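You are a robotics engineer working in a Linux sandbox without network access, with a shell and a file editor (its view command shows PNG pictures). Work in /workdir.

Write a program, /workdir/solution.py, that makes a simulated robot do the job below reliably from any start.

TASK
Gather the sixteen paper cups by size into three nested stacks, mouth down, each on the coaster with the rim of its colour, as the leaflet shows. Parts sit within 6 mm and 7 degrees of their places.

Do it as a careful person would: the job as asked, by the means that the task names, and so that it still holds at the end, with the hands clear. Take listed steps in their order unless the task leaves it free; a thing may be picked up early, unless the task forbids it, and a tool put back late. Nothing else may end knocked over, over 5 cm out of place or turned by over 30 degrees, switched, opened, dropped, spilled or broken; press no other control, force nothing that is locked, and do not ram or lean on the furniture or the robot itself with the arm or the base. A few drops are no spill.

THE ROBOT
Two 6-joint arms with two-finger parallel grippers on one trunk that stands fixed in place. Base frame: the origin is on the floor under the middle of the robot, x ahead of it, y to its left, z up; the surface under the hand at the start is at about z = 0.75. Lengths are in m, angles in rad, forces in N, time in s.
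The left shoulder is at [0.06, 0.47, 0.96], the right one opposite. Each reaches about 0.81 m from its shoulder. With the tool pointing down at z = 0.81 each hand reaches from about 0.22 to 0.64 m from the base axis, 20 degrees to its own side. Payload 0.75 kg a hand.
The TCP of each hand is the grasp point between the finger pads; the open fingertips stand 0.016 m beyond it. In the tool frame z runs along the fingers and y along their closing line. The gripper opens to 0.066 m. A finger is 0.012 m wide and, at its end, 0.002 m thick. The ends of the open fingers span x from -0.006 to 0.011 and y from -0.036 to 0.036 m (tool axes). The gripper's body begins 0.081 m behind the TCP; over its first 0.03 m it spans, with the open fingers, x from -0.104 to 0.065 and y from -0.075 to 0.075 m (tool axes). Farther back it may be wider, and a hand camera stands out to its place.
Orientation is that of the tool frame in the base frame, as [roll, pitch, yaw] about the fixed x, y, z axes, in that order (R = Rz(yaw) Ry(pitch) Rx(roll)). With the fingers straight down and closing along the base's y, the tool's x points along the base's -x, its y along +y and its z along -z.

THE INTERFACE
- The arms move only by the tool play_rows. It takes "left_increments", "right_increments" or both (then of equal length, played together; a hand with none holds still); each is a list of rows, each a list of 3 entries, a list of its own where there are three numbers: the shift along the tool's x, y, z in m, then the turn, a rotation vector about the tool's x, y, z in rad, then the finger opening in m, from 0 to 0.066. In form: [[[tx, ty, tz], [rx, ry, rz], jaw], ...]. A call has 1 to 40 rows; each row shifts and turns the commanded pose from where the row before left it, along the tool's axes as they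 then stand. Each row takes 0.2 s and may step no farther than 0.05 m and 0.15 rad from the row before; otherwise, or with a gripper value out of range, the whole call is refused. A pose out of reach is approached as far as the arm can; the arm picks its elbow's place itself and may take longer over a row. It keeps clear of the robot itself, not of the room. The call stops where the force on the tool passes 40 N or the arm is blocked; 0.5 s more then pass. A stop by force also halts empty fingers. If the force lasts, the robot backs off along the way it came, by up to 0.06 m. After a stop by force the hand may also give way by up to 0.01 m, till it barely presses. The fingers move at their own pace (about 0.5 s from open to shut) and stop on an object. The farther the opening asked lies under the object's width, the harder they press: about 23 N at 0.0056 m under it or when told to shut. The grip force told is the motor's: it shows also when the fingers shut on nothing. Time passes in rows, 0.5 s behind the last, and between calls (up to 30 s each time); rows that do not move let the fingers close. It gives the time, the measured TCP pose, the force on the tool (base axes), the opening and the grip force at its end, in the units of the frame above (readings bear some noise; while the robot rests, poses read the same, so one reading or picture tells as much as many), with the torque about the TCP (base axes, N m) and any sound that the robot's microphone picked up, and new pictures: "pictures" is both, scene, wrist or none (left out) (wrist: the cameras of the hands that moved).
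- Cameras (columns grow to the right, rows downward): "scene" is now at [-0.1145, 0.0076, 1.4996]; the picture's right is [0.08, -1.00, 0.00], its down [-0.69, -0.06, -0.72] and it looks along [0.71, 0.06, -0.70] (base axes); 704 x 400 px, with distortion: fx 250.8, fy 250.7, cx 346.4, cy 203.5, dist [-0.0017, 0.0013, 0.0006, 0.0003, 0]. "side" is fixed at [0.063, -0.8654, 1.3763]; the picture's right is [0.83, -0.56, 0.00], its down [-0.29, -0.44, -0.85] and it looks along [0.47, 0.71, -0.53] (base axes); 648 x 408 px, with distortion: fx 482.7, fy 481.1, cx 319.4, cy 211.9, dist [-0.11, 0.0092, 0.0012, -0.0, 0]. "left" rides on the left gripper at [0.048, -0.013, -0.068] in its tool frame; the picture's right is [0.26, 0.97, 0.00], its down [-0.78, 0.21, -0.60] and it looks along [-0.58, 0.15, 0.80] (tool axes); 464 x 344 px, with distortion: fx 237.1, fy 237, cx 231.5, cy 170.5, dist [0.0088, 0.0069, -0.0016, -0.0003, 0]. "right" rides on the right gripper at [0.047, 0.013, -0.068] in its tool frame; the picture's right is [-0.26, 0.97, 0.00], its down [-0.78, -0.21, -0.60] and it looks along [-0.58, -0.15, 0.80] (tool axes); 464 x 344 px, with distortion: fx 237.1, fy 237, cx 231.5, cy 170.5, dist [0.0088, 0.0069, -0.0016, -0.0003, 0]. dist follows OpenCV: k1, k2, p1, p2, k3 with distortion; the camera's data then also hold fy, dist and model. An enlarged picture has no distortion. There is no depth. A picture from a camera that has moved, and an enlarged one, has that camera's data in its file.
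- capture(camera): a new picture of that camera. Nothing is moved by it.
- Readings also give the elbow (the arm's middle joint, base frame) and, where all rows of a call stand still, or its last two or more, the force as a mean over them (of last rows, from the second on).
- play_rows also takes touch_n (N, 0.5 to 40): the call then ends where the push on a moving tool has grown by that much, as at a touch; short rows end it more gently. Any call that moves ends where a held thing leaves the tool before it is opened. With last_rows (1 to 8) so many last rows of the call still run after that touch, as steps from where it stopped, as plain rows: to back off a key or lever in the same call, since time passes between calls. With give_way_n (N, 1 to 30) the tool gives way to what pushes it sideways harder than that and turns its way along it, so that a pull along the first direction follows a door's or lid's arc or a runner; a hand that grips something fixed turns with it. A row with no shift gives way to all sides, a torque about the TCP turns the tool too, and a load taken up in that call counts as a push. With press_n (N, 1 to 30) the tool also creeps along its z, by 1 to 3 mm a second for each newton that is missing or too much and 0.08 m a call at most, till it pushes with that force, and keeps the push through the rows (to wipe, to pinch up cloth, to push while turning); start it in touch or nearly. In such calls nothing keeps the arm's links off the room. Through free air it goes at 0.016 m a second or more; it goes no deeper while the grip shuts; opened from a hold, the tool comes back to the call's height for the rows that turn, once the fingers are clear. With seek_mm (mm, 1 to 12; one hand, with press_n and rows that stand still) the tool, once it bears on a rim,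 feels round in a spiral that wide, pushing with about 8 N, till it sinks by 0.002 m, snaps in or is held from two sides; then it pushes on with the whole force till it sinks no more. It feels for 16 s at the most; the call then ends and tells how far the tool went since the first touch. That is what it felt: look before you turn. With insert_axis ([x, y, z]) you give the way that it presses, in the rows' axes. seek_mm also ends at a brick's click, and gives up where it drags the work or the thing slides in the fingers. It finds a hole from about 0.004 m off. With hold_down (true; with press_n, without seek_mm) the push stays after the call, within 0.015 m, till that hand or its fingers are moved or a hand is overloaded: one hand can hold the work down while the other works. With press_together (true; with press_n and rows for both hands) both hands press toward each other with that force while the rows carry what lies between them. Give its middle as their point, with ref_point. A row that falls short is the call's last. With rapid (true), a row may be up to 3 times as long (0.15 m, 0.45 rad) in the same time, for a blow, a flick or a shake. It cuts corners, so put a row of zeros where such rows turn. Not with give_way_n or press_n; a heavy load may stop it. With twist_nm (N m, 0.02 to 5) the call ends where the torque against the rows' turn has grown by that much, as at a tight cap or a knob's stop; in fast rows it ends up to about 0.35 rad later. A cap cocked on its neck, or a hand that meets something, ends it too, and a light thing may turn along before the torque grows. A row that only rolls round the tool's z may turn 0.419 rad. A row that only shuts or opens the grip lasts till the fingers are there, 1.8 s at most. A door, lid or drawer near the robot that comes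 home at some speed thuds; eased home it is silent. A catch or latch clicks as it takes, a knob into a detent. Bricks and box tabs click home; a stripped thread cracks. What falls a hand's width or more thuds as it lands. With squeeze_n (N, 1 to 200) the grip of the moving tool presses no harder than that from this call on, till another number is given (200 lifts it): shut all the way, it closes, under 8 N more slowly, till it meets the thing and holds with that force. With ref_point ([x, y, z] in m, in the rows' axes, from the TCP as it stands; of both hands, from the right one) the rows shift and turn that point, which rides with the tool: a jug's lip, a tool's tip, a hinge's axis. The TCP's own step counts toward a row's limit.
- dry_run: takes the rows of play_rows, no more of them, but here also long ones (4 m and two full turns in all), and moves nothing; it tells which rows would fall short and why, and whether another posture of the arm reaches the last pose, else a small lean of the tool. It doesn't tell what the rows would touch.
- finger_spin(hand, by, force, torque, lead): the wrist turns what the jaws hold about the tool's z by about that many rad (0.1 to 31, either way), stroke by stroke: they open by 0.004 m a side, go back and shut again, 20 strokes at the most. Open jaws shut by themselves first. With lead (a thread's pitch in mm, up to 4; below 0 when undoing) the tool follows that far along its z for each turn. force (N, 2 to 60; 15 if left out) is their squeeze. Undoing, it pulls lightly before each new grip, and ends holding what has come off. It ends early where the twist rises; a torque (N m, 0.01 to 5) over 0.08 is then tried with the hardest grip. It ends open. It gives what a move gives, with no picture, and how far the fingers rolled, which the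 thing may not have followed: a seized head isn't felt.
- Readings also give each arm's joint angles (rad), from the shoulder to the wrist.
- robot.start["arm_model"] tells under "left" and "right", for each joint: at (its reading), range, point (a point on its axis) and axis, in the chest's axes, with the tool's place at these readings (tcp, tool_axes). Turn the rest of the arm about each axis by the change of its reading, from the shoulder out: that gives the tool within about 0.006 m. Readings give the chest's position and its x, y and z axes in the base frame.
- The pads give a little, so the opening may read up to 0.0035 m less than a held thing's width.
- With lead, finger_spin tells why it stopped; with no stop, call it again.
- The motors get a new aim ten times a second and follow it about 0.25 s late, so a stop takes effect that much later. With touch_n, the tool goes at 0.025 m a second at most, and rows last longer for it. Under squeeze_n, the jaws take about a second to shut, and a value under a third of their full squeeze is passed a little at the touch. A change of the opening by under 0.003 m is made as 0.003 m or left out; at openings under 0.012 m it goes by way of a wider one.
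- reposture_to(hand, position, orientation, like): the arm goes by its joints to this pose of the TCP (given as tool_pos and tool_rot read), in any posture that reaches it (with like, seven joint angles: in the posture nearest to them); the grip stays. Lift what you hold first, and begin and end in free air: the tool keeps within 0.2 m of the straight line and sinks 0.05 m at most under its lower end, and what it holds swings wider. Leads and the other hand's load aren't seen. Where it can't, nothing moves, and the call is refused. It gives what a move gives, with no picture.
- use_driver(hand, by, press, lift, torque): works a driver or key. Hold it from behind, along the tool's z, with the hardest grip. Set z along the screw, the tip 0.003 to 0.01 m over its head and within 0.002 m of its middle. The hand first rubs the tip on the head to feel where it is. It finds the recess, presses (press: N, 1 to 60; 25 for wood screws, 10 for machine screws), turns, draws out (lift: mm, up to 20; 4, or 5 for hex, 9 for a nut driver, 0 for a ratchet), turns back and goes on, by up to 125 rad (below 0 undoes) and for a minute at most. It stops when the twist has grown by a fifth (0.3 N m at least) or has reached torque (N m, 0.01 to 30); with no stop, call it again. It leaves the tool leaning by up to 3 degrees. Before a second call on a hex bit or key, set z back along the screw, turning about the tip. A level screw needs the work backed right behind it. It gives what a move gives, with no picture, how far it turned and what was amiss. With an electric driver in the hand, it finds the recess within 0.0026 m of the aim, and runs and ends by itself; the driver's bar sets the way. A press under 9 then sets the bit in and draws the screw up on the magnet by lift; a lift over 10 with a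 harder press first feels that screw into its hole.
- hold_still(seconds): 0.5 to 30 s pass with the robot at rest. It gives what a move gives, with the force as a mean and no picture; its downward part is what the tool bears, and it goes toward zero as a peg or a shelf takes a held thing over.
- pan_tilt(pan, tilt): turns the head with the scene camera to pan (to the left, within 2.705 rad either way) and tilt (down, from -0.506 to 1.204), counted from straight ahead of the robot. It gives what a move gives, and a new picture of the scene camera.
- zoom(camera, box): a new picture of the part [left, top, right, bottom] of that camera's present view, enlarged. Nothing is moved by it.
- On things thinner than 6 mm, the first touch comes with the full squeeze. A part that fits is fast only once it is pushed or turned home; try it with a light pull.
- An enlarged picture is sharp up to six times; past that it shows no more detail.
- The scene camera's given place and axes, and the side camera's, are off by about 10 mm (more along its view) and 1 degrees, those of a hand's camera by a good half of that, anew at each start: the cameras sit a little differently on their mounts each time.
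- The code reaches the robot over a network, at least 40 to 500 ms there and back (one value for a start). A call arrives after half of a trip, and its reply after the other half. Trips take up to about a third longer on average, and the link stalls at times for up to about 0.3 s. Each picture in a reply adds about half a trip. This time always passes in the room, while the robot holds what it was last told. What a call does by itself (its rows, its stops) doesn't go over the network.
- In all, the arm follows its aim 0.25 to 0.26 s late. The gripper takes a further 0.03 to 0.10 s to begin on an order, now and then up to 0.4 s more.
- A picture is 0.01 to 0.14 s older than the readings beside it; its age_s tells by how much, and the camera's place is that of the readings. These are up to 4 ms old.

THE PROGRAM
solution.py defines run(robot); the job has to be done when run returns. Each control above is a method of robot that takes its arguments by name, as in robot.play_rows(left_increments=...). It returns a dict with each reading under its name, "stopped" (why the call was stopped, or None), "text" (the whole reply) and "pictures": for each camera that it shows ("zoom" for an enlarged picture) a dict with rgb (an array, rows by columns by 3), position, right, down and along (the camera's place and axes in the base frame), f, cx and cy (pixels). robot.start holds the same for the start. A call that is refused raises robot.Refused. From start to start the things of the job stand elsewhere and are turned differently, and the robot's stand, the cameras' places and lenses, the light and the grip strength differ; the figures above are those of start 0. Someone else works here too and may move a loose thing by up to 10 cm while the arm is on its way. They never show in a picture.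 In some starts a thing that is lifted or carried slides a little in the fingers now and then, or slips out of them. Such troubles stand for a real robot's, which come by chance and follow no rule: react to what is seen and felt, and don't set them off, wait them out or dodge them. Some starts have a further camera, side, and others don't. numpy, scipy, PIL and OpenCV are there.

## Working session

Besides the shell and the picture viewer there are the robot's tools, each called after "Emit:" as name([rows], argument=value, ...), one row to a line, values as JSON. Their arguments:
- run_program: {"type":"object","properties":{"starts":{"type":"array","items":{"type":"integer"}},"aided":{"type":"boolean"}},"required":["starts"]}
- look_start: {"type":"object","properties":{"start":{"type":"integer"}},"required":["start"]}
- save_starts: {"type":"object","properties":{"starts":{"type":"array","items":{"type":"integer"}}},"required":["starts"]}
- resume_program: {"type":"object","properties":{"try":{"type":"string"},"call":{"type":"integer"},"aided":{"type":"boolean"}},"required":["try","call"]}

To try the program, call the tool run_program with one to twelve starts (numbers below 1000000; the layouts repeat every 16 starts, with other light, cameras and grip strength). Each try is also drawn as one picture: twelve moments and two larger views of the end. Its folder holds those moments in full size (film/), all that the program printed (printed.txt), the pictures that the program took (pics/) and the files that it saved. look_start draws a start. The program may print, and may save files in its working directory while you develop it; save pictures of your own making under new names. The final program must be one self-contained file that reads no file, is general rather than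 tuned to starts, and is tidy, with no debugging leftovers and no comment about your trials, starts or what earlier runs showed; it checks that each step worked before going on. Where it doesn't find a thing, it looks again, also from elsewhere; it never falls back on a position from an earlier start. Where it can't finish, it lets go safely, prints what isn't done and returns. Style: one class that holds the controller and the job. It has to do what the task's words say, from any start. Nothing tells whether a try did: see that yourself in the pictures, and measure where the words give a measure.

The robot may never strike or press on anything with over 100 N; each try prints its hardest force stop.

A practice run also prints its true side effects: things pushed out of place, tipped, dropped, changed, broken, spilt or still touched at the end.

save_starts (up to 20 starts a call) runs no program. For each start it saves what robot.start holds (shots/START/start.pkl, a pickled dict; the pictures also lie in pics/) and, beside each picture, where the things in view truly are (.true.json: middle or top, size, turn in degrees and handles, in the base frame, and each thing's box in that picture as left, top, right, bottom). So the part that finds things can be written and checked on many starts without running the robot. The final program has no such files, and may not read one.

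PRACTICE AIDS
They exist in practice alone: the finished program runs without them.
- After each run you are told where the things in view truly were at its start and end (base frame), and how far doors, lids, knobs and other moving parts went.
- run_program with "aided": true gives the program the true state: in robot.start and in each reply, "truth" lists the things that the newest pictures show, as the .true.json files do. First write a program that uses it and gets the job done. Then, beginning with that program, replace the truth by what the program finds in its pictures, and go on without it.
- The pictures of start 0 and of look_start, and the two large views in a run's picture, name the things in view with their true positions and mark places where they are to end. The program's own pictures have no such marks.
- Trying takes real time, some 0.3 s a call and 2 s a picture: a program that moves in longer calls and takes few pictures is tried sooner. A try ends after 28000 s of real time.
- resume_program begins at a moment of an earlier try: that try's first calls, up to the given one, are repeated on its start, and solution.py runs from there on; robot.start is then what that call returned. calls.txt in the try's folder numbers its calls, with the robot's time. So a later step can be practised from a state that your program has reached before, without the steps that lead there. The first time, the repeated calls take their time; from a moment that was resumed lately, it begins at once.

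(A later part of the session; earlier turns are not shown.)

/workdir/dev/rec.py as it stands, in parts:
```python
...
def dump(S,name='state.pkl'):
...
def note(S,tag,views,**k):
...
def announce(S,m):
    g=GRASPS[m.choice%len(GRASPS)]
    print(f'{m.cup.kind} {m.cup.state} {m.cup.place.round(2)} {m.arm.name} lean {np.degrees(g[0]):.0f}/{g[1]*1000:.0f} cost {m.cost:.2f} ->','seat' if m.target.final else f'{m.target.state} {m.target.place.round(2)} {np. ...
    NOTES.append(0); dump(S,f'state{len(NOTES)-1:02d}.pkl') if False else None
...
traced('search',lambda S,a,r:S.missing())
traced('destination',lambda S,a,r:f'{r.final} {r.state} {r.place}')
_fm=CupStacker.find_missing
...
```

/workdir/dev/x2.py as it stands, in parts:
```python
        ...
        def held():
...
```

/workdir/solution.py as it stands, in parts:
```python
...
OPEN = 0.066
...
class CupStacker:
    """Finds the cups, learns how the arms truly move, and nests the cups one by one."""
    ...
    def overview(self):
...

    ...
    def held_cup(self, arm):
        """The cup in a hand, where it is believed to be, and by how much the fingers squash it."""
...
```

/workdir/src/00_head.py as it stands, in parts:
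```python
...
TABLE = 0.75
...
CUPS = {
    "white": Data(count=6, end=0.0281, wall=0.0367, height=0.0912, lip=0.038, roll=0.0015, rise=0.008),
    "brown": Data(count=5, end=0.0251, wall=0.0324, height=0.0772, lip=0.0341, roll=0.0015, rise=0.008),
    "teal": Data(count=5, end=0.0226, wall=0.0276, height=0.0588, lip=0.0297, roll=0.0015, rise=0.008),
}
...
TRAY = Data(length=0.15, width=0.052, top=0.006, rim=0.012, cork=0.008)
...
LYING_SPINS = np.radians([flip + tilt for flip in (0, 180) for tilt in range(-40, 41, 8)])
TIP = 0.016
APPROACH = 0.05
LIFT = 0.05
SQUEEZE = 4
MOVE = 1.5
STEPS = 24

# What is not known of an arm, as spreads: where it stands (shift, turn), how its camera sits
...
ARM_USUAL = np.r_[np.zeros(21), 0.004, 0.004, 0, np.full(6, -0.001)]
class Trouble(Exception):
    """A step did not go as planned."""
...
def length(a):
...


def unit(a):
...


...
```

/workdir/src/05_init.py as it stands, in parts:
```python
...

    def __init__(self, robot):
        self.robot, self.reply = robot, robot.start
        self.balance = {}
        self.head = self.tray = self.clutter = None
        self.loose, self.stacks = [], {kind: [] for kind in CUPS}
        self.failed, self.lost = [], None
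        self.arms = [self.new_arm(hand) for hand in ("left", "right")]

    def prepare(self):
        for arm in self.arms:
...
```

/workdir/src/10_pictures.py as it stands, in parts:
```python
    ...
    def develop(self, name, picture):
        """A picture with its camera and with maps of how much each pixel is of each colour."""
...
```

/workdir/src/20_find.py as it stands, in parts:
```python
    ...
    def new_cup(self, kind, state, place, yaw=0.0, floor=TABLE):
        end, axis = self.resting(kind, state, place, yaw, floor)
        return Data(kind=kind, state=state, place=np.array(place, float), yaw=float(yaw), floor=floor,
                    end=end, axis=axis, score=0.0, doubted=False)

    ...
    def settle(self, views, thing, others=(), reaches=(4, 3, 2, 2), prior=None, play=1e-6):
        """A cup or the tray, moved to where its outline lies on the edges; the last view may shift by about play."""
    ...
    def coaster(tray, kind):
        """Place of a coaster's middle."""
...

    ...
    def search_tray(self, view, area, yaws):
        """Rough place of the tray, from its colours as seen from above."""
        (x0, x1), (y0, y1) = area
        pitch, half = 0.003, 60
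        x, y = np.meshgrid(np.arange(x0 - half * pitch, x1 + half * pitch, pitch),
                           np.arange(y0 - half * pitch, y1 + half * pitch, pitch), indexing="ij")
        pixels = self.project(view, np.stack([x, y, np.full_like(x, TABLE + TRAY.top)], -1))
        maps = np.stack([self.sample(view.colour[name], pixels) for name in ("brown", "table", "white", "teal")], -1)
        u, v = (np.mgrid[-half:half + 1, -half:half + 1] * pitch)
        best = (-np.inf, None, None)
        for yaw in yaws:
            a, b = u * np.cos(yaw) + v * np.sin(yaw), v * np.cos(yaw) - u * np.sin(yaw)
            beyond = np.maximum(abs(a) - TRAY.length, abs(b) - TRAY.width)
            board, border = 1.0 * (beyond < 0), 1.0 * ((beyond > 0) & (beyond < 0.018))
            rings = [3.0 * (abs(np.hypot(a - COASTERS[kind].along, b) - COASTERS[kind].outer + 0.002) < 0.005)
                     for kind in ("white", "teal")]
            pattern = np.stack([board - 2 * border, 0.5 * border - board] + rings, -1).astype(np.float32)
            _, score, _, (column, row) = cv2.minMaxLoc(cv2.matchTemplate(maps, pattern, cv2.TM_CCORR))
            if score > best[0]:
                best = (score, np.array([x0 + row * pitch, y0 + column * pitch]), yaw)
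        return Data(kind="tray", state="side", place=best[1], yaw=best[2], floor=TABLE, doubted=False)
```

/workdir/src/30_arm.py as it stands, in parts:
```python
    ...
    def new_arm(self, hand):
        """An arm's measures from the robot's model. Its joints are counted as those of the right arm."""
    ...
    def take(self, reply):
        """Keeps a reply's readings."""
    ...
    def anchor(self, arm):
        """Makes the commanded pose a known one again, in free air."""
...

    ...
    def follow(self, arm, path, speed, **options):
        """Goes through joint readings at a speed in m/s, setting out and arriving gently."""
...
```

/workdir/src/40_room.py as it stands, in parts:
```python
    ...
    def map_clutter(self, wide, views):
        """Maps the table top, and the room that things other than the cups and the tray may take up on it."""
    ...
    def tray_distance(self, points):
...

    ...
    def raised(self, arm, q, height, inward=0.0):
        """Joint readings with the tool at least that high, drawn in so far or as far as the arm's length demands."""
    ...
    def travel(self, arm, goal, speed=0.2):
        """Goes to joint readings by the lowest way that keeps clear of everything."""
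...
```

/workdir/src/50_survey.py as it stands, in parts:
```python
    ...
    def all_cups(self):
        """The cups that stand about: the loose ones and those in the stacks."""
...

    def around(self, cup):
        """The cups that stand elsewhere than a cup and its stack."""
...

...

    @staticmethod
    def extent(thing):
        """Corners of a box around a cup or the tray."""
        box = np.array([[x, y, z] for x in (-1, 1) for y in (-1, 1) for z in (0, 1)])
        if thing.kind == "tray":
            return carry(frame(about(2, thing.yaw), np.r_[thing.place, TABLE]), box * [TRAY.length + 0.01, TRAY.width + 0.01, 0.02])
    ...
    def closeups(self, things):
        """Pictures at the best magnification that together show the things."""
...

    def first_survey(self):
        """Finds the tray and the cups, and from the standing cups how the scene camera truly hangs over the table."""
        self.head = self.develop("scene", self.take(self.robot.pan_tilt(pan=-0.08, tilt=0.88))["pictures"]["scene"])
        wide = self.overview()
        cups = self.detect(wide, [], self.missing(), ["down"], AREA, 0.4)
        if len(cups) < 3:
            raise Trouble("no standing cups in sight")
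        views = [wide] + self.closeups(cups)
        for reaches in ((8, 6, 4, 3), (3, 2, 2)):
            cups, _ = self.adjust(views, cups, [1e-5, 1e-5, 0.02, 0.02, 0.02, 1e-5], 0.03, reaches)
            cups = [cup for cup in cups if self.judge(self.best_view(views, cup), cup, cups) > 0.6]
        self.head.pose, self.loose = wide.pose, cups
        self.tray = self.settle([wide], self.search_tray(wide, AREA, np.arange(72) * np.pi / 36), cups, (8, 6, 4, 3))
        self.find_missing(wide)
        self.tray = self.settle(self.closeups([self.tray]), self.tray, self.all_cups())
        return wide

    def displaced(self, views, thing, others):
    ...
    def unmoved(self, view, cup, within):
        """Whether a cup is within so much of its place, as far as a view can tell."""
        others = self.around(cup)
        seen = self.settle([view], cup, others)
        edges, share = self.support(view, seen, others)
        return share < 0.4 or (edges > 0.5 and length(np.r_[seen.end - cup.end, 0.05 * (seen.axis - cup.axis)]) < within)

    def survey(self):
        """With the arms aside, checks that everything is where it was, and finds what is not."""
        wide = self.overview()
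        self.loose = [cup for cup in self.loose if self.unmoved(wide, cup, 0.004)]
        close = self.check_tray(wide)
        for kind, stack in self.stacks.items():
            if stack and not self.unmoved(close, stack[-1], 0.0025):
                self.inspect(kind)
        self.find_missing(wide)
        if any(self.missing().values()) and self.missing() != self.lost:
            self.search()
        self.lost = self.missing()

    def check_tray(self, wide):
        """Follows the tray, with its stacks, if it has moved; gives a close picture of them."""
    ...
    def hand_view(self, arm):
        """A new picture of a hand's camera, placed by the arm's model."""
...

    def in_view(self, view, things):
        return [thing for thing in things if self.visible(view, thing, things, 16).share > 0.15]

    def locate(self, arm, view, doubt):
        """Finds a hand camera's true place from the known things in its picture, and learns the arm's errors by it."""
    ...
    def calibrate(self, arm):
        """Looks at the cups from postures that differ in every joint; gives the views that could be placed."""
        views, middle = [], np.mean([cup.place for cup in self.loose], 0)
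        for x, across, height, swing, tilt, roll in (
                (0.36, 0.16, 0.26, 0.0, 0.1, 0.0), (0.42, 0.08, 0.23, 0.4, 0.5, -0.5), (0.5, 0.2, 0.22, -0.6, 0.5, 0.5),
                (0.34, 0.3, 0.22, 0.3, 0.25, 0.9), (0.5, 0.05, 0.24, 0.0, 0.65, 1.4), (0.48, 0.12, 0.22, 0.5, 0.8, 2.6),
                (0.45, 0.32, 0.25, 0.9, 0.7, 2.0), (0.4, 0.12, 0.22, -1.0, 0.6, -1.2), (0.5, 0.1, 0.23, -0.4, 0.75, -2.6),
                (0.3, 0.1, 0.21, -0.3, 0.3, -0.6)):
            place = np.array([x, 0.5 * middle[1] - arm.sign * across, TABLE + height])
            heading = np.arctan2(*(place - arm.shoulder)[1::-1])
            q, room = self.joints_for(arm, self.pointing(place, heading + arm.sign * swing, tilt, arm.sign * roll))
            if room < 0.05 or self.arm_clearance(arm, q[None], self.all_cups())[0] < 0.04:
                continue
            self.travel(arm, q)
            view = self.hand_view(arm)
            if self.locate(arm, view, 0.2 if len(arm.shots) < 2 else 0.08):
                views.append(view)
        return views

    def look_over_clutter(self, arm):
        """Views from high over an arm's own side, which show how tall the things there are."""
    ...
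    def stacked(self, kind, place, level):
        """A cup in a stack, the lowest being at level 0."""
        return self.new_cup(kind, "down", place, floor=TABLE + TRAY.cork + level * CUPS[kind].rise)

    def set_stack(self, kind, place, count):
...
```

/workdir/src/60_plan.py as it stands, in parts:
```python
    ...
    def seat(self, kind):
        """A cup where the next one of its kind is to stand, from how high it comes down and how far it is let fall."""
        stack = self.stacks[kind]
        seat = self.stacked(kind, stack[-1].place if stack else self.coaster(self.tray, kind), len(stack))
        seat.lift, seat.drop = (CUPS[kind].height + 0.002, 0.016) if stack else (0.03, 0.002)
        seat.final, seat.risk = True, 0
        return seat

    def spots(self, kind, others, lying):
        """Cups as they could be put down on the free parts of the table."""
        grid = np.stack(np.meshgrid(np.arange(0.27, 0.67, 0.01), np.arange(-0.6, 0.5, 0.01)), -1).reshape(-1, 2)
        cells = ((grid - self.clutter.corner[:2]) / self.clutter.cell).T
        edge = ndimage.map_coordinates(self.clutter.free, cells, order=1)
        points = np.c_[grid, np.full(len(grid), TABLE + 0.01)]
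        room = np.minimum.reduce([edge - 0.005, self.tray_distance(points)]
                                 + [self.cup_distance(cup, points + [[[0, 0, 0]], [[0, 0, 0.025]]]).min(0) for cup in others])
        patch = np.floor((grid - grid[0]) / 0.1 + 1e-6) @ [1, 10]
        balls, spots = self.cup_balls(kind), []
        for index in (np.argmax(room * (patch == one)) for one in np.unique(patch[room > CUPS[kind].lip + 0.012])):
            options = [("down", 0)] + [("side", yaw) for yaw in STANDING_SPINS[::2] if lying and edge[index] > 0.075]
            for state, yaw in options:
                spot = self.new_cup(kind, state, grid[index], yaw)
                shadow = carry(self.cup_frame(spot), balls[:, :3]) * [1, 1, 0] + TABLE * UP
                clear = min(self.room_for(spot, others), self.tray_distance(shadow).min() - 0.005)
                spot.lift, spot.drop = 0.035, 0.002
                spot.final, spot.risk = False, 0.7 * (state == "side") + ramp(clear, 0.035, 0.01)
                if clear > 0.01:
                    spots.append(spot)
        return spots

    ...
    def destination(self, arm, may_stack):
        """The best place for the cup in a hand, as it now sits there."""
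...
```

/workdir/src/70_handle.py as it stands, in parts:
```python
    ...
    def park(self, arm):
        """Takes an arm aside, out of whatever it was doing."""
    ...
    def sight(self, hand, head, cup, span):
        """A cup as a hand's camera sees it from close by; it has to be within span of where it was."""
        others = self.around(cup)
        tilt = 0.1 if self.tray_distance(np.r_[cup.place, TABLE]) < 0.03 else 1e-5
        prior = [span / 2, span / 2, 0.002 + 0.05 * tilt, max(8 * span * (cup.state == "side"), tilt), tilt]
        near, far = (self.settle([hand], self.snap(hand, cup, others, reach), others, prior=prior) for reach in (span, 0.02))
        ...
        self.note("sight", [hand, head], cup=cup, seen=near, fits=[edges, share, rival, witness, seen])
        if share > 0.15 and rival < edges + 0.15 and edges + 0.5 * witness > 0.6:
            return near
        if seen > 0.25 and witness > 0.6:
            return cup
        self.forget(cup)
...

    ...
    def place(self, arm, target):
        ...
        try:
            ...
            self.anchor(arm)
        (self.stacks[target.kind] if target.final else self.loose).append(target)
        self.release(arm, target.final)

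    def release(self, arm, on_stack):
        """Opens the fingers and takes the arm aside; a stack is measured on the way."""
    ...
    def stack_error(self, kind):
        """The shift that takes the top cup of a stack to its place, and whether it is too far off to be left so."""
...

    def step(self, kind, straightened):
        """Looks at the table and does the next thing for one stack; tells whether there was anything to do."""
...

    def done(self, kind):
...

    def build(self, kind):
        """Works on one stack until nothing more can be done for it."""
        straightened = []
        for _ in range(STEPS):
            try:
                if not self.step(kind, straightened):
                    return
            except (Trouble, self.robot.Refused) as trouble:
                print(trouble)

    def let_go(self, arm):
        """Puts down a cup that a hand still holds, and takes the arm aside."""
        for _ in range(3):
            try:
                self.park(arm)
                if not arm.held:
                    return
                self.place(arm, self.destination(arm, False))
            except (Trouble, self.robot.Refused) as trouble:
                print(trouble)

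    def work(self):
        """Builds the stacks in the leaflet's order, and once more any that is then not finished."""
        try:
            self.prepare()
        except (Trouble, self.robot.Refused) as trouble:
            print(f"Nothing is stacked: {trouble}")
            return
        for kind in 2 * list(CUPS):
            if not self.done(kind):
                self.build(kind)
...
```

View /workdir/pics/m.png

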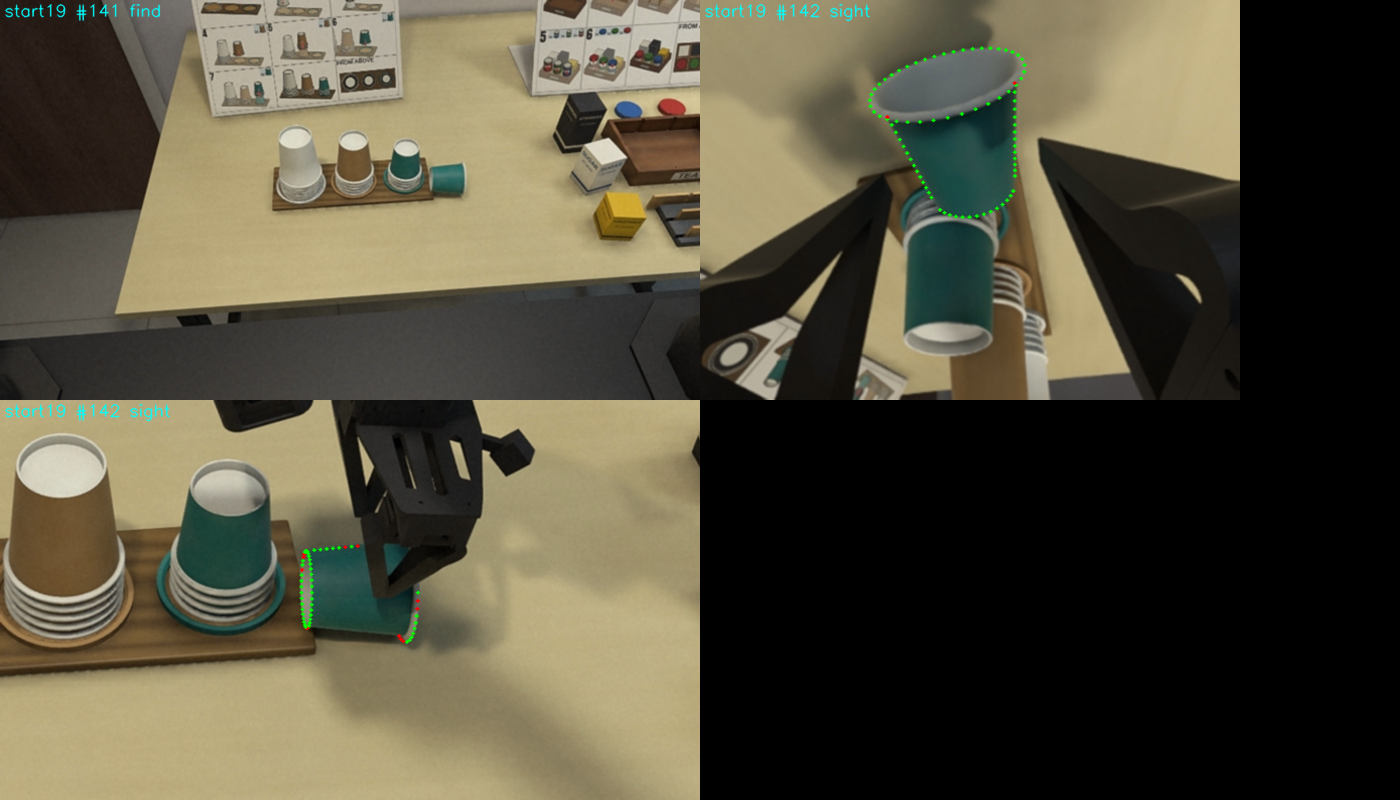

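```bash
cd /workdir && cp -r src dev/src_015 && python - <<'E'
import re
def sub(f,a,b):
    s=open('src/'+f).read(); assert s.count(a)==1,(f,a,s.count(a)); open('src/'+f,'w').write(s.replace(a,b))

# propped cups
sub('20_find.py','''                    end=end, axis=axis, score=0.0, doubted=False)''','''                    end=end, axis=axis, score=0.0, loose=True, doubted=False)''')
sub('20_find.py','''    @staticmethod
    def on_table(thing, spread):
        """Spreads of the five freedoms of a thing that rests on the table."""
        return [spread, spread, 1e-5, 15 * spread if thing.state == "side" else 1e-5, 1e-5]
''','''    def on_table(self, thing, spread):
        """Spreads of the five freedoms of a resting thing; a loose cup at the tray may be propped up by it."""
        propped = thing.loose and self.tray and self.tray_distance(np.r_[thing.place, TABLE]) < 0.03
        tilt = 0.1 if propped else 1e-5
        return [spread, spread, 0.05 * tilt, 15 * spread if thing.state == "side" else tilt, tilt]
''')
sub('20_find.py','''yaw=best[2], floor=TABLE, doubted=False)''','''yaw=best[2], floor=TABLE, loose=False, doubted=False)''')
sub('50_survey.py','''        return self.new_cup(kind, "down", place, floor=TABLE + TRAY.cork + level * CUPS[kind].rise)
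''','''        cup = self.new_cup(kind, "down", place, floor=TABLE + TRAY.cork + level * CUPS[kind].rise)
        cup.loose = False
        return cup
''')
sub('70_handle.py','''        others = self.around(cup)
        tilt = 0.1 if self.tray_distance(np.r_[cup.place, TABLE]) < 0.03 else 1e-5
        prior = [span / 2, span / 2, 0.002 + 0.05 * tilt, max(8 * span * (cup.state == "side"), tilt), tilt]
''','''        others, prior = self.around(cup), self.on_table(cup, span / 2)
        prior[2] += 0.002
''')
sub('70_handle.py','''edges + 0.5 * witness > 0.6:
            return near
''','''edges + 0.5 * witness > 0.6:
            self.loose = [near if other is cup else other for other in self.loose]
            return near
''')
# seat.final is the opposite of loose
for f in ('60_plan.py','70_handle.py'):
    pass
sub('60_plan.py','''        stack = self.stacks[kind]
        seat = self.stacked(kind, stack[-1].place if stack else self.coaster(self.tray, kind), len(stack))
        seat.lift, seat.drop = (CUPS[kind].height + 0.002, 0.016) if stack else (0.03, 0.002)
        seat.final, seat.risk = True, 0
        return seat
''','''        stack, place = self.stacks[kind], self.coaster(self.tray, kind)
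        if stack:
            inward = place - stack[-1].place
            place = stack[-1].place + unit(inward) * min(length(inward), NUDGE)
        seat = self.stacked(kind, place, len(stack))
        seat.lift, seat.drop = (CUPS[kind].height + 0.002, 0.016) if stack else (0.03, 0.002)
        seat.risk = 0
        return seat
''')
sub('60_plan.py','''spot.final, spot.risk = False, 0.7 *''','''spot.risk = 0.7 *''')
sub('70_handle.py','''        (self.stacks[target.kind] if target.final else self.loose).append(target)
        self.release(arm, target.final)''','''        (self.loose if target.loose else self.stacks[target.kind]).append(target)
        self.release(arm, not target.loose)''')
sub('00_head.py','''TIP = 0.016
APPROACH = 0.05
LIFT = 0.05
SQUEEZE = 4
MOVE = 1.5
STEPS = 24
''','''TIP = 0.016  # how far the fingertips stand beyond the TCP
APPROACH = 0.05  # length of the straight way to a grasp
LIFT = 0.05  # height of the straight way up from it
SQUEEZE = 4  # grip force that a paper cup bears
NUDGE = 0.0015  # how far a cup may be aimed off its stack, towards the coaster's middle
MOVE = 1.5  # risk that is put on each stop on the way to a stack
STEPS = 24  # most steps in one go at a stack
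HEAD_POSES = ((-0.08, 0.88), (0.1, 0.8), (-0.25, 0.95))
''')

# preparing, with second looks
open('src/05_init.py','w').write('''
    def __init__(self, robot):
        self.robot, self.reply = robot, robot.start
        self.balance = {}
        self.head = self.tray = self.clutter = None
        self.loose, self.stacks = [], {kind: [] for kind in CUPS}
        self.failed, self.lost = [], None
        self.arms = [self.new_arm(hand) for hand in ("left", "right")]
''')
sub('70_handle.py','''    def step(self, kind, straightened):''','''    def attempt(self, action, *arguments):
        """Runs an action and gives its result; if it runs into trouble, tells what that was and gives None."""
        try:
            return action(*arguments)
        except (Trouble, self.robot.Refused, np.linalg.LinAlgError) as trouble:
            print(trouble)
            return None

    def prepare(self, pan, tilt):
        """Takes the arms aside, finds the things of the job, and learns the arms' errors and the free room."""
        for arm in self.arms:
            arm.shots, arm.errors = [], ARM_USUAL.copy()
            self.anchor(arm)
            self.follow(arm, [self.raised(arm, arm.joints, TABLE + 0.33), arm.rest], 0.2)
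        wide, views = self.first_survey(pan, tilt), []
        self.map_clutter(wide, views)
        for arm in self.arms:
            views += self.calibrate(arm) + self.look_over_clutter(arm)
            self.park(arm)
            if len(arm.shots) < 4:
                raise Trouble(f"the {arm.name} hand's camera shows too little of what the head sees")
        self.map_clutter(wide, views)
        return True

    def step(self, kind, straightened):''')
s=open('src/70_handle.py').read()
s=s[:s.index('    def build(self, kind):')]+'''    def build(self, kind):
        """Works on one stack until nothing more can be done for it."""
        straightened = []
        for _ in range(STEPS):
            if self.attempt(self.step, kind, straightened) is False:
                return

    def let_go(self, arm):
        """Puts down a cup that a hand still holds, and takes the arm aside."""
        self.park(arm)
        if arm.held:
            self.place(arm, self.destination(arm, False))
        return True

    def work(self):
        """Builds the stacks in the leaflet's order, and once more any that is then not finished."""
        if not any(self.attempt(self.prepare, pan, tilt) for pan, tilt in HEAD_POSES):
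            print("Not done: no cup is stacked.")
            return
        for kind in 2 * list(CUPS):
            if not self.done(kind):
                self.build(kind)
        for arm in self.arms:
            if not any(self.attempt(self.let_go, arm) for _ in range(3)):
                print(f"Not done: the {arm.name} hand is not clear.")
        for kind, size in CUPS.items():
            if not self.done(kind):
                print(f"Not done: the {kind} stack has {len(self.stacks[kind])} of {size.count} cups"
                      f"{' and is out of place' if self.stack_error(kind)[1] else ''}.")
'''
open('src/70_handle.py','w').write(s)
sub('50_survey.py','''    def first_survey(self):''','''    def first_survey(self, pan, tilt):''')
sub('50_survey.py','''        self.head = self.develop("scene", self.take(self.robot.pan_tilt(pan=-0.08, tilt=0.88))["pictures"]["scene"])
''','''        self.loose, self.tray = [], None
        self.head = self.develop("scene", self.take(self.robot.pan_tilt(pan=pan, tilt=tilt))["pictures"]["scene"])
''')
sub('50_survey.py','''        self.tray = self.settle(self.closeups([self.tray]), self.tray, self.all_cups())
        return wide
''','''        self.check_tray(wide)
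        return wide
''')
sub('50_survey.py','''    def in_view(self, view, things):''','''    def view_from(self, arm, q):
        """A picture of a hand's camera from other joint readings; None if the arm does not get there."""
        try:
            self.travel(arm, q)
        except Trouble as trouble:
            print(trouble)
            self.anchor(arm)
            return None
        return self.hand_view(arm)

    def in_view(self, view, things):''')
sub('50_survey.py','''            self.travel(arm, q)
            view = self.hand_view(arm)
            if self.locate(''','''            view = self.view_from(arm, q)
            if view and self.locate(''')
sub('50_survey.py','''                self.travel(arm, q)
                views.append(self.hand_view(arm))
        return views
''','''                views.append(self.view_from(arm, q))
        return [view for view in views if view]
''')
sub('50_survey.py','''        self.travel(arm, q)
        view = self.hand_view(arm)
        self.park(arm)
        return view
''','''        view = self.view_from(arm, q)
        self.park(arm)
        return view
''')
E
sed -i 's/m.target.final else/not m.target.loose else/; s/{r.final}/{not r.loose}/; s/def prepare(S): _pr(S); dump(S); print(.prepared.,S.missing(),\[len(a.shots) for a in S.arms\])/def prepare(S,*x): _pr(S,*x); dump(S); print("prepared",S.missing(),[len(a.shots) for a in S.arms]); return True/' dev/rec.py; grep -n "final\|def prepare" src/*.py dev/rec.py; cat dev/t17.py
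```

```text
src/70_handle.py:166:        finally:
src/70_handle.py:182:    def prepare(self, pan, tilt):
dev/rec.py:59:def prepare(S,*x): _pr(S,*x); dump(S); print("prepared",S.missing(),[len(a.shots) for a in S.arms]); return True
exec(open('/workdir/dev/lib.py').read())
for n in map(int,sys.argv[1:]):
    S=blank(); S.__dict__.update(pickle.load(open(f'runs/{"012" if n<8 else "013"}_start{n}/state.pkl','rb'))); S.failed=[]
    print('start',n,flush=True)
    for kind in CUPS:
        for _ in range(15):
            if not any(c.kind==kind for c in S.loose): break
            t=time.time(); m=S.plan(kind)
            if m is None: print('  STUCK',[(c.state,c.place) for c in S.loose if c.kind==kind]); break
            g=GRASPS[m.choice%len(GRASPS)]
            print(f'  {kind} {m.cup.state} {m.cup.place.round(2)} {m.arm.name} lean {np.degrees(g[0]):.0f}/{g[1]*1000:.0f} cost {m.cost:.2f} ->','seat' if m.final else f'{m.target.state} {m.target.place.round(2)} {np.degrees(m.target.yaw):.0f}',f'{time.time()-t:.1f}s',flush=True)
            S.loose=[c for c in S.loose if c is not m.cup]
            (S.stacks[kind] if m.final else S.loose).append(m.target)
```

```bash
cd /workdir && cat > dev/quiet.py <<'E'

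import builtins
def print(*a):
    with open('log.txt','a') as f: builtins.print(*a,file=f)
E
cat > dev/stress.py <<'E'

class Faulty:
    """Lets held cups fall now and then."""
    def __init__(s,robot,p):
        s.r=robot; s.p=p; s.S=None; s.left=None; s.was=None; s.count=0
        s.rng=np.random.default_rng(int(robot.start['pictures']['scene']['rgb'].astype('i8').sum())%2**31)
    def __getattr__(s,n): return getattr(s.r,n)
    def play_rows(s,**k):
        key=[x for x in k if x.endswith('_increments')][0]; rows=k[key]
        arm=[a for a in s.S.arms if key.startswith(a.name)][0]
        if arm.held is not s.was and arm.held:
            s.was=arm.held; s.left=int(s.rng.integers(4,62)) if s.rng.random()<s.p else None
        if arm.held and s.left is not None and len(rows)>3:
            if s.left<len(rows):
                n=s.left; s.left=None; s.count+=1
                w=min(OPEN,s.S.reply[arm.name+'_gripper_width']+0.012)
                part=rows[:n]+[[r[0],r[1],w] for r in rows[n:n+2]]
                s.r.play_rows(**{key:part})
                s.r.play_rows(**{key:[[[0,0,0],[0,0,0],w]]*2})
                reply=dict(s.r.play_rows(**{key:[[[0,0,0],[0,0,0],0.0]]})); s.S.take(reply)
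                c=s.S.held_cup(arm)
                print(f'!! DROP {arm.held.kind} at {c.end.round(3)} axis {c.axis.round(2)} t={reply["time"]:.0f} width {reply[arm.name+"_gripper_width"]}')
                reply['stopped']='injected slip'
                return reply
            s.left-=len(rows)
        return s.r.play_rows(**k)
def run(robot):
    F=Faulty(robot,P_DROP); S=F.S=CupStacker(F); t=time.time()
    try: S.work()
    except Exception: print(traceback.format_exc()); builtins.print('CRASH',traceback.format_exc()[-300:])
    S.note('end',[S.overview()]+S.closeups([S.tray])); dump(S,'end.pkl')
    builtins.print('END drops',F.count,{k:(len(v),(1000*S.stack_error(k)[0]).round(1).tolist()) for k,v in S.stacks.items()},round(time.time()-t),'s')
E
(cat src/*.py dev/rec.py dev/quiet.py dev/stress.py; echo "P_DROP=0.2") > solution.py && python -c "import solution" && python -m pyflakes solution.py 2>/dev/null | head
```

```text
(no output)
```

Emit:
run_program(starts=[28,29,30,31,32,33,34,35,36,37,38,39])

```text
start 28: the program ran to its end; ended at 1498 s after 1110 calls; force stops 0; side effects: none; picture: runs/016_start28/film.png
truly, at the start (base frame, m): 
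truly, at the end (base frame, m): coaster board middle [0.483, -0.025, 0.756], turned -90.0 degrees; large paper cup middle [0.483, 0.07, 0.82], turned -85.0 degrees; large paper cup middle [0.483, 0.071, 0.836], turned 112.0 degrees; large paper cup middle [0.483, 0.071, 0.844], turned 7.0 degrees; large paper cup middle [0.483, 0.07, 0.812], turned 35.0 degrees; large paper cup middle [0.483, 0.071, 0.828], turned 157.0 degrees; large paper cup middle [0.483, 0.07, 0.804], turned -159.0 degrees; medium paper cup middle [0.483, -0.028, 0.805], turned -131.0 degrees; medium paper cup middle [0.483, -0.028, 0.797], turned -25.0 degrees; medium paper cup middle [0.483, -0.028, 0.813], turned 125.0 degrees; medium paper cup middle [0.484, -0.028, 0.829], turned 64.0 degrees; medium paper cup middle [0.484, -0.028, 0.821], turned 64.0 degrees; small paper cup middle [0.483, -0.125, 0.796], turned -111.0 degrees; small paper cup middle [0.483, -0.125, 0.788], turned -36.0 degrees; small paper cup middle [0.484, -0.124, 0.812], turned -44.0 degrees; small paper cup middle [0.484, -0.124, 0.82], turned 91.0 degrees
END drops 3 {'white': (6, [-0.4, -0.0, 0.0]), 'brown': (5, [-0.8, -1.2, 0.0]), 'teal': (5, [-0.8, -0.4, 0.0])} 1100 s

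start 29: the program ran to its end; ended at 2654 s after 1322 calls; force stops 0; side effects: none; picture: runs/016_start29/film.png
truly, at the start (base frame, m): 
truly, at the end (base frame, m): coaster board middle [0.483, -0.025, 0.756], turned -90.0 degrees; large paper cup middle [0.486, 0.07, 0.82], turned -98.0 degrees; large paper cup middle [0.486, 0.07, 0.828], turned 97.0 degrees; large paper cup middle [0.486, 0.07, 0.836], turned 67.0 degrees; large paper cup middle [0.485, 0.071, 0.812], turned 36.0 degrees; large paper cup middle [0.486, 0.07, 0.844], turned -143.0 degrees; large paper cup middle [0.485, 0.071, 0.804], turned -128.0 degrees; medium paper cup middle [0.482, -0.029, 0.805], turned -11.0 degrees; medium paper cup middle [0.482, -0.029, 0.797], turned -177.0 degrees; medium paper cup middle [0.482, -0.029, 0.813], turned -56.0 degrees; medium paper cup middle [0.483, -0.029, 0.829], turned -41.0 degrees; medium paper cup middle [0.483, -0.029, 0.821], turned 19.0 degrees; small paper cup middle [0.484, -0.125, 0.788], turned -100.0 degrees; small paper cup middle [0.484, -0.125, 0.796], turned -10.0 degrees; small paper cup middle [0.484, -0.125, 0.812], turned -55.0 degrees; small paper cup middle [0.484, -0.125, 0.82], turned 90.0 degrees
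END drops 11 {'white': (6, [-3.5, 0.4, 0.0]), 'brown': (5, [0.3, -0.2, 0.0]), 'teal': (5, [-1.3, 0.2, 0.0])} 1491 s

start 30: the program ran to its end; ended at 1537 s after 1140 calls; force stops 0; side effects: none; picture: runs/016_start30/film.png
truly, at the start (base frame, m): 
truly, at the end (base frame, m): coaster board middle [0.484, -0.125, 0.756], turned -90.0 degrees; large paper cup middle [0.483, -0.028, 0.836], turned -26.0 degrees; large paper cup middle [0.483, -0.028, 0.828], turned -41.0 degrees; large paper cup middle [0.483, -0.028, 0.844], turned -26.0 degrees; large paper cup middle [0.483, -0.029, 0.82], turned 48.0 degrees; large paper cup middle [0.483, -0.029, 0.812], turned 125.0 degrees; large paper cup middle [0.483, -0.029, 0.804], turned -142.0 degrees; medium paper cup middle [0.486, -0.13, 0.797], turned -98.0 degrees; medium paper cup middle [0.486, -0.13, 0.805], turned -8.0 degrees; medium paper cup middle [0.486, -0.129, 0.821], turned -1.0 degrees; medium paper cup middle [0.486, -0.13, 0.813], turned 44.0 degrees; medium paper cup middle [0.486, -0.129, 0.829], turned -121.0 degrees; small paper cup middle [0.485, -0.224, 0.788], turned -89.0 degrees; small paper cup middle [0.485, -0.224, 0.796], turned -14.0 degrees; small paper cup middle [0.486, -0.224, 0.812], turned -59.0 degrees; small paper cup middle [0.486, -0.224, 0.82], turned 76.0 degrees
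END drops 2 {'white': (6, [1.1, 0.2, 0.0]), 'brown': (5, [-2.6, 1.0, 0.0]), 'teal': (5, [-2.0, -0.1, 0.0])} 1078 s

start 31: the program ran to its end; ended at 1802 s after 1183 calls; force stops 0; side effects: none; picture: runs/016_start31/film.png
truly, at the start (base frame, m): 
truly, at the end (base frame, m): coaster board middle [0.483, -0.125, 0.756], turned -90.0 degrees; large paper cup middle [0.485, -0.03, 0.828], turned 80.0 degrees; large paper cup middle [0.484, -0.03, 0.804], turned 36.0 degrees; large paper cup middle [0.485, -0.029, 0.844], turned 49.0 degrees; large paper cup middle [0.484, -0.03, 0.812], turned 51.0 degrees; large paper cup middle [0.484, -0.03, 0.82], turned 141.0 degrees; large paper cup middle [0.485, -0.029, 0.836], turned 64.0 degrees; medium paper cup middle [0.485, -0.128, 0.797], turned -102.0 degrees; medium paper cup middle [0.486, -0.128, 0.805], turned -12.0 degrees; medium paper cup middle [0.486, -0.128, 0.813], turned -146.0 degrees; medium paper cup middle [0.486, -0.127, 0.821], turned 110.0 degrees; medium paper cup middle [0.486, -0.127, 0.829], turned -130.0 degrees; small paper cup middle [0.483, -0.225, 0.788], turned -73.0 degrees; small paper cup middle [0.483, -0.224, 0.796], turned -38.0 degrees; small paper cup middle [0.483, -0.225, 0.812], turned -53.0 degrees; small paper cup middle [0.565, 0.005, 0.777], turned 149.0 degrees
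END drops 6 {'white': (6, [-1.6, 0.5, 0.0]), 'brown': (5, [-2.9, -0.5, 0.0]), 'teal': (4, [-0.2, -0.4, 0.0])} 1204 s

start 32: the program ran to its end; ended at 1883 s after 1156 calls; force stops 0; side effects: none; picture: runs/016_start32/film.png
truly, at the start (base frame, m): 
truly, at the end (base frame, m): coaster board middle [0.483, -0.125, 0.756], turned -90.0 degrees; large paper cup middle [0.484, -0.03, 0.828], turned -27.0 degrees; large paper cup middle [0.483, -0.03, 0.804], turned -28.0 degrees; large paper cup middle [0.484, -0.03, 0.844], turned -131.0 degrees; large paper cup middle [0.484, -0.03, 0.82], turned 49.0 degrees; large paper cup middle [0.483, -0.03, 0.812], turned 124.0 degrees; large paper cup middle [0.484, -0.03, 0.836], turned -146.0 degrees; medium paper cup middle [0.484, -0.129, 0.805], turned -102.0 degrees; medium paper cup middle [0.484, -0.129, 0.797], turned 18.0 degrees; medium paper cup middle [0.484, -0.129, 0.813], turned -42.0 degrees; medium paper cup middle [0.484, -0.129, 0.829], turned 94.0 degrees; medium paper cup middle [0.484, -0.129, 0.821], turned 4.0 degrees; small paper cup middle [0.484, -0.224, 0.796], turned -111.0 degrees; small paper cup middle [0.485, -0.224, 0.804], turned -21.0 degrees; small paper cup middle [0.485, -0.224, 0.812], turned -50.0 degrees; small paper cup middle [0.485, -0.224, 0.82], turned 70.0 degrees
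END drops 5 {'white': (6, [-0.6, 0.7, 0.0]), 'brown': (5, [-1.3, 0.0, 0.0]), 'teal': (5, [-2.3, -0.5, 0.0])} 1307 s

start 33: the program ran to its end; ended at 2186 s after 1467 calls; force stops 0; side effects: none; picture: runs/016_start33/film.png
truly, at the start (base frame, m): 
truly, at the end (base frame, m): coaster board middle [0.485, -0.126, 0.756], turned -91.0 degrees; large paper cup middle [0.489, -0.032, 0.844], turned 21.0 degrees; large paper cup middle [0.489, -0.032, 0.812], turned -24.0 degrees; large paper cup middle [0.489, -0.032, 0.836], turned 96.0 degrees; large paper cup middle [0.489, -0.032, 0.82], turned 37.0 degrees; large paper cup middle [0.489, -0.032, 0.804], turned 112.0 degrees; large paper cup middle [0.489, -0.032, 0.828], turned 156.0 degrees; medium paper cup middle [0.486, -0.131, 0.797], turned -97.0 degrees; medium paper cup middle [0.486, -0.131, 0.805], turned -22.0 degrees; medium paper cup middle [0.487, -0.13, 0.821], turned -21.0 degrees; medium paper cup middle [0.486, -0.13, 0.813], turned 85.0 degrees; medium paper cup middle [0.487, -0.13, 0.829], turned 9.0 degrees; small paper cup middle [0.485, -0.226, 0.788], turned -96.0 degrees; small paper cup middle [0.485, -0.227, 0.812], turned 8.0 degrees; small paper cup middle [0.485, -0.227, 0.804], turned -22.0 degrees; small paper cup middle [0.485, -0.227, 0.82], turned 52.0 degrees
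END drops 3 {'white': (6, [-2.2, 1.3, 0.0]), 'brown': (5, [-1.4, 0.0, 0.0]), 'teal': (5, [-1.1, 1.4, 0.0])} 1586 s

start 34: the program ran to its end; ended at 1821 s after 1313 calls; force stops 0; side effects: none; picture: runs/016_start34/film.png
truly, at the start (base frame, m): 
truly, at the end (base frame, m): coaster board middle [0.483, -0.125, 0.756], turned -90.0 degrees; large paper cup middle [0.485, -0.028, 0.844], turned -38.0 degrees; large paper cup middle [0.485, -0.028, 0.82], turned -25.0 degrees; large paper cup middle [0.485, -0.028, 0.836], turned 82.0 degrees; large paper cup middle [0.485, -0.028, 0.812], turned 50.0 degrees; large paper cup middle [0.485, -0.028, 0.804], turned 124.0 degrees; large paper cup middle [0.485, -0.028, 0.828], turned 97.0 degrees; medium paper cup middle [0.486, -0.129, 0.805], turned -104.0 degrees; medium paper cup middle [0.485, -0.129, 0.797], turned -14.0 degrees; medium paper cup middle [0.486, -0.129, 0.813], turned -15.0 degrees; medium paper cup middle [0.485, -0.129, 0.829], turned 104.0 degrees; medium paper cup middle [0.485, -0.129, 0.821], turned -46.0 degrees; small paper cup middle [0.485, -0.225, 0.788], turned -59.0 degrees; small paper cup middle [0.486, -0.225, 0.796], turned -13.0 degrees; small paper cup middle [0.486, -0.225, 0.812], turned 63.0 degrees; small paper cup middle [0.486, -0.225, 0.82], turned 63.0 degrees
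END drops 9 {'white': (6, [-2.2, -1.4, 0.0]), 'brown': (5, [-2.1, 0.3, 0.0]), 'teal': (5, [-2.8, 0.1, 0.0])} 1310 s

start 35: the program ran to its end; ended at 1433 s after 1044 calls; force stops 0; side effects: none; picture: runs/016_start35/film.png
truly, at the start (base frame, m): 
truly, at the end (base frame, m): coaster board middle [0.483, -0.025, 0.756], turned -90.0 degrees; large paper cup middle [0.485, 0.07, 0.82], turned -91.0 degrees; large paper cup middle [0.485, 0.07, 0.836], turned 74.0 degrees; large paper cup middle [0.485, 0.07, 0.844], turned -136.0 degrees; large paper cup middle [0.484, 0.07, 0.812], turned 43.0 degrees; large paper cup middle [0.485, 0.07, 0.828], turned 135.0 degrees; large paper cup middle [0.484, 0.07, 0.804], turned -169.0 degrees; medium paper cup middle [0.485, -0.029, 0.805], turned -45.0 degrees; medium paper cup middle [0.485, -0.029, 0.797], turned -27.0 degrees; medium paper cup middle [0.486, -0.029, 0.813], turned 75.0 degrees; medium paper cup middle [0.485, -0.029, 0.829], turned 59.0 degrees; medium paper cup middle [0.485, -0.029, 0.821], turned 104.0 degrees; small paper cup middle [0.484, -0.125, 0.804], turned -128.0 degrees; small paper cup middle [0.484, -0.125, 0.788], turned -31.0 degrees; small paper cup middle [0.484, -0.125, 0.812], turned -53.0 degrees; small paper cup middle [0.484, -0.125, 0.82], turned 65.0 degrees
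END drops 1 {'white': (6, [-2.1, 1.0, 0.0]), 'brown': (5, [-2.1, 0.7, 0.0]), 'teal': (5, [-0.5, 0.3, 0.0])} 1057 s

start 36: the program ran to its end; ended at 1549 s after 1158 calls; force stops 0; side effects: none; picture: runs/016_start36/film.png
truly, at the start (base frame, m): 
truly, at the end (base frame, m): coaster board middle [0.483, -0.025, 0.756], turned -90.0 degrees; large paper cup middle [0.483, 0.071, 0.82], turned -84.0 degrees; large paper cup middle [0.483, 0.072, 0.836], turned 69.0 degrees; large paper cup middle [0.483, 0.072, 0.844], turned -141.0 degrees; large paper cup middle [0.483, 0.071, 0.812], turned 34.0 degrees; large paper cup middle [0.483, 0.072, 0.828], turned 98.0 degrees; large paper cup middle [0.483, 0.071, 0.804], turned -151.0 degrees; medium paper cup middle [0.485, -0.029, 0.805], turned -104.0 degrees; medium paper cup middle [0.485, -0.029, 0.797], turned -45.0 degrees; medium paper cup middle [0.485, -0.029, 0.813], turned -29.0 degrees; medium paper cup middle [0.484, -0.029, 0.829], turned 61.0 degrees; medium paper cup middle [0.484, -0.029, 0.821], turned -74.0 degrees; small paper cup middle [0.487, -0.125, 0.812], turned -127.0 degrees; small paper cup middle [0.486, -0.125, 0.788], turned -52.0 degrees; small paper cup middle [0.486, -0.125, 0.804], turned 23.0 degrees; small paper cup middle [0.487, -0.125, 0.82], turned 68.0 degrees
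END drops 4 {'white': (6, [-0.2, -0.8, 0.0]), 'brown': (5, [-0.3, -0.3, 0.0]), 'teal': (5, [-3.2, 0.1, 0.0])} 1208 s

start 37: the program ran to its end; ended at 1565 s after 1135 calls; force stops 0; side effects: none; picture: runs/016_start37/film.png
truly, at the start (base frame, m): 
truly, at the end (base frame, m): coaster board middle [0.483, -0.126, 0.756], turned -90.0 degrees; large paper cup middle [0.483, -0.03, 0.836], turned -39.0 degrees; large paper cup middle [0.483, -0.03, 0.828], turned 51.0 degrees; large paper cup middle [0.483, -0.03, 0.844], turned -29.0 degrees; large paper cup middle [0.483, -0.03, 0.82], turned 51.0 degrees; large paper cup middle [0.483, -0.03, 0.812], turned 127.0 degrees; large paper cup middle [0.483, -0.031, 0.804], turned -144.0 degrees; medium paper cup middle [0.483, -0.131, 0.797], turned -124.0 degrees; medium paper cup middle [0.483, -0.13, 0.805], turned 26.0 degrees; medium paper cup middle [0.483, -0.13, 0.813], turned -34.0 degrees; medium paper cup middle [0.483, -0.13, 0.821], turned 41.0 degrees; medium paper cup middle [0.483, -0.13, 0.829], turned 86.0 degrees; small paper cup middle [0.484, -0.226, 0.788], turned -90.0 degrees; small paper cup middle [0.484, -0.226, 0.796], turned -15.0 degrees; small paper cup middle [0.485, -0.226, 0.812], turned -57.0 degrees; small paper cup middle [0.485, -0.226, 0.82], turned -73.0 degrees
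END drops 3 {'white': (6, [-0.5, -0.1, 0.0]), 'brown': (5, [-0.5, 0.8, 0.0]), 'teal': (5, [-2.3, 0.4, 0.0])} 1179 s

start 38: the program ran to its end; ended at 2111 s after 1346 calls; force stops 0; side effects: none; picture: runs/016_start38/film.png
truly, at the start (base frame, m): 
truly, at the end (base frame, m): coaster board middle [0.485, 0.024, 0.756], turned -90.0 degrees; large paper cup middle [0.487, 0.121, 0.82], turned -101.0 degrees; large paper cup middle [0.487, 0.121, 0.844], turned -180.0 degrees; large paper cup middle [0.487, 0.121, 0.828], turned -85.0 degrees; large paper cup middle [0.488, 0.121, 0.812], turned 34.0 degrees; large paper cup middle [0.487, 0.121, 0.836], turned 140.0 degrees; large paper cup middle [0.488, 0.12, 0.804], turned -179.0 degrees; medium paper cup middle [0.487, 0.019, 0.805], turned 76.0 degrees; medium paper cup middle [0.487, 0.019, 0.797], turned 61.0 degrees; medium paper cup middle [0.488, 0.019, 0.813], turned 45.0 degrees; medium paper cup middle [0.488, 0.018, 0.829], turned 46.0 degrees; medium paper cup middle [0.488, 0.018, 0.821], turned -165.0 degrees; small paper cup middle [0.487, -0.076, 0.804], turned -118.0 degrees; small paper cup middle [0.487, -0.076, 0.788], turned -56.0 degrees; small paper cup middle [0.487, -0.076, 0.812], turned -60.0 degrees; small paper cup middle [0.487, -0.076, 0.82], turned 120.0 degrees
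END drops 6 {'white': (6, [-1.4, -1.0, 0.0]), 'brown': (5, [-2.4, 2.1, 0.0]), 'teal': (5, [-1.2, 0.1, 0.0])} 1520 s

start 39: the program ran to its end; ended at 947 s after 651 calls; force stops 0; side effects: stack medium3 is still touched; picture: runs/016_start39/film.png
truly, at the start (base frame, m): 
truly, at the end (base frame, m): coaster board middle [0.484, -0.124, 0.756], turned -90.0 degrees; large paper cup middle [0.485, -0.029, 0.828], turned -172.0 degrees; large paper cup middle [0.484, -0.029, 0.82], turned -23.0 degrees; large paper cup middle [0.485, -0.029, 0.844], turned 63.0 degrees; large paper cup middle [0.484, -0.029, 0.812], turned 52.0 degrees; large paper cup middle [0.484, -0.029, 0.804], turned 97.0 degrees; large paper cup middle [0.485, -0.029, 0.836], turned -162.0 degrees; medium paper cup middle [0.483, -0.13, 0.797], turned -128.0 degrees; medium paper cup middle [0.483, -0.13, 0.805], turned -23.0 degrees; medium paper cup middle [0.483, -0.13, 0.813], turned -53.0 degrees; medium paper cup middle [0.615, -0.23, 0.826], turned -143.0 degrees; medium paper cup middle [0.494, -0.47, 0.789], turned -65.0 degrees; small paper cup middle [0.338, -0.05, 0.78], turned -90.0 degrees; small paper cup middle [0.343, -0.278, 0.78], turned -24.0 degrees; small paper cup middle [0.44, 0.211, 0.78], turned -3.0 degrees; small paper cup middle [0.622, 0.065, 0.776], turned 130.0 degrees
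CRASH ls) < 0.5
            ~~~~~~~~~~~^^^^^^^^^^^^^^^^^^^^^^
  File "solution.py", line 244, in sample
    values = cv2.remap(image, grid, None, cv2.INTER_LINEAR)
cv2.error: OpenCV(4.12.0) /io/opencv/modules/imgproc/src/imgwarp.cpp:1703: error: (-215:Assertion failed) !_map1.empty() in function 'remap'


END drops 1 {'white': (6, [-1.0, -0.4, 0.0]), 'brown': (3, [0.4, 1.3, 0.0]), 'teal': (0, [0.0, 0.0, 0.0])} 630 s
```

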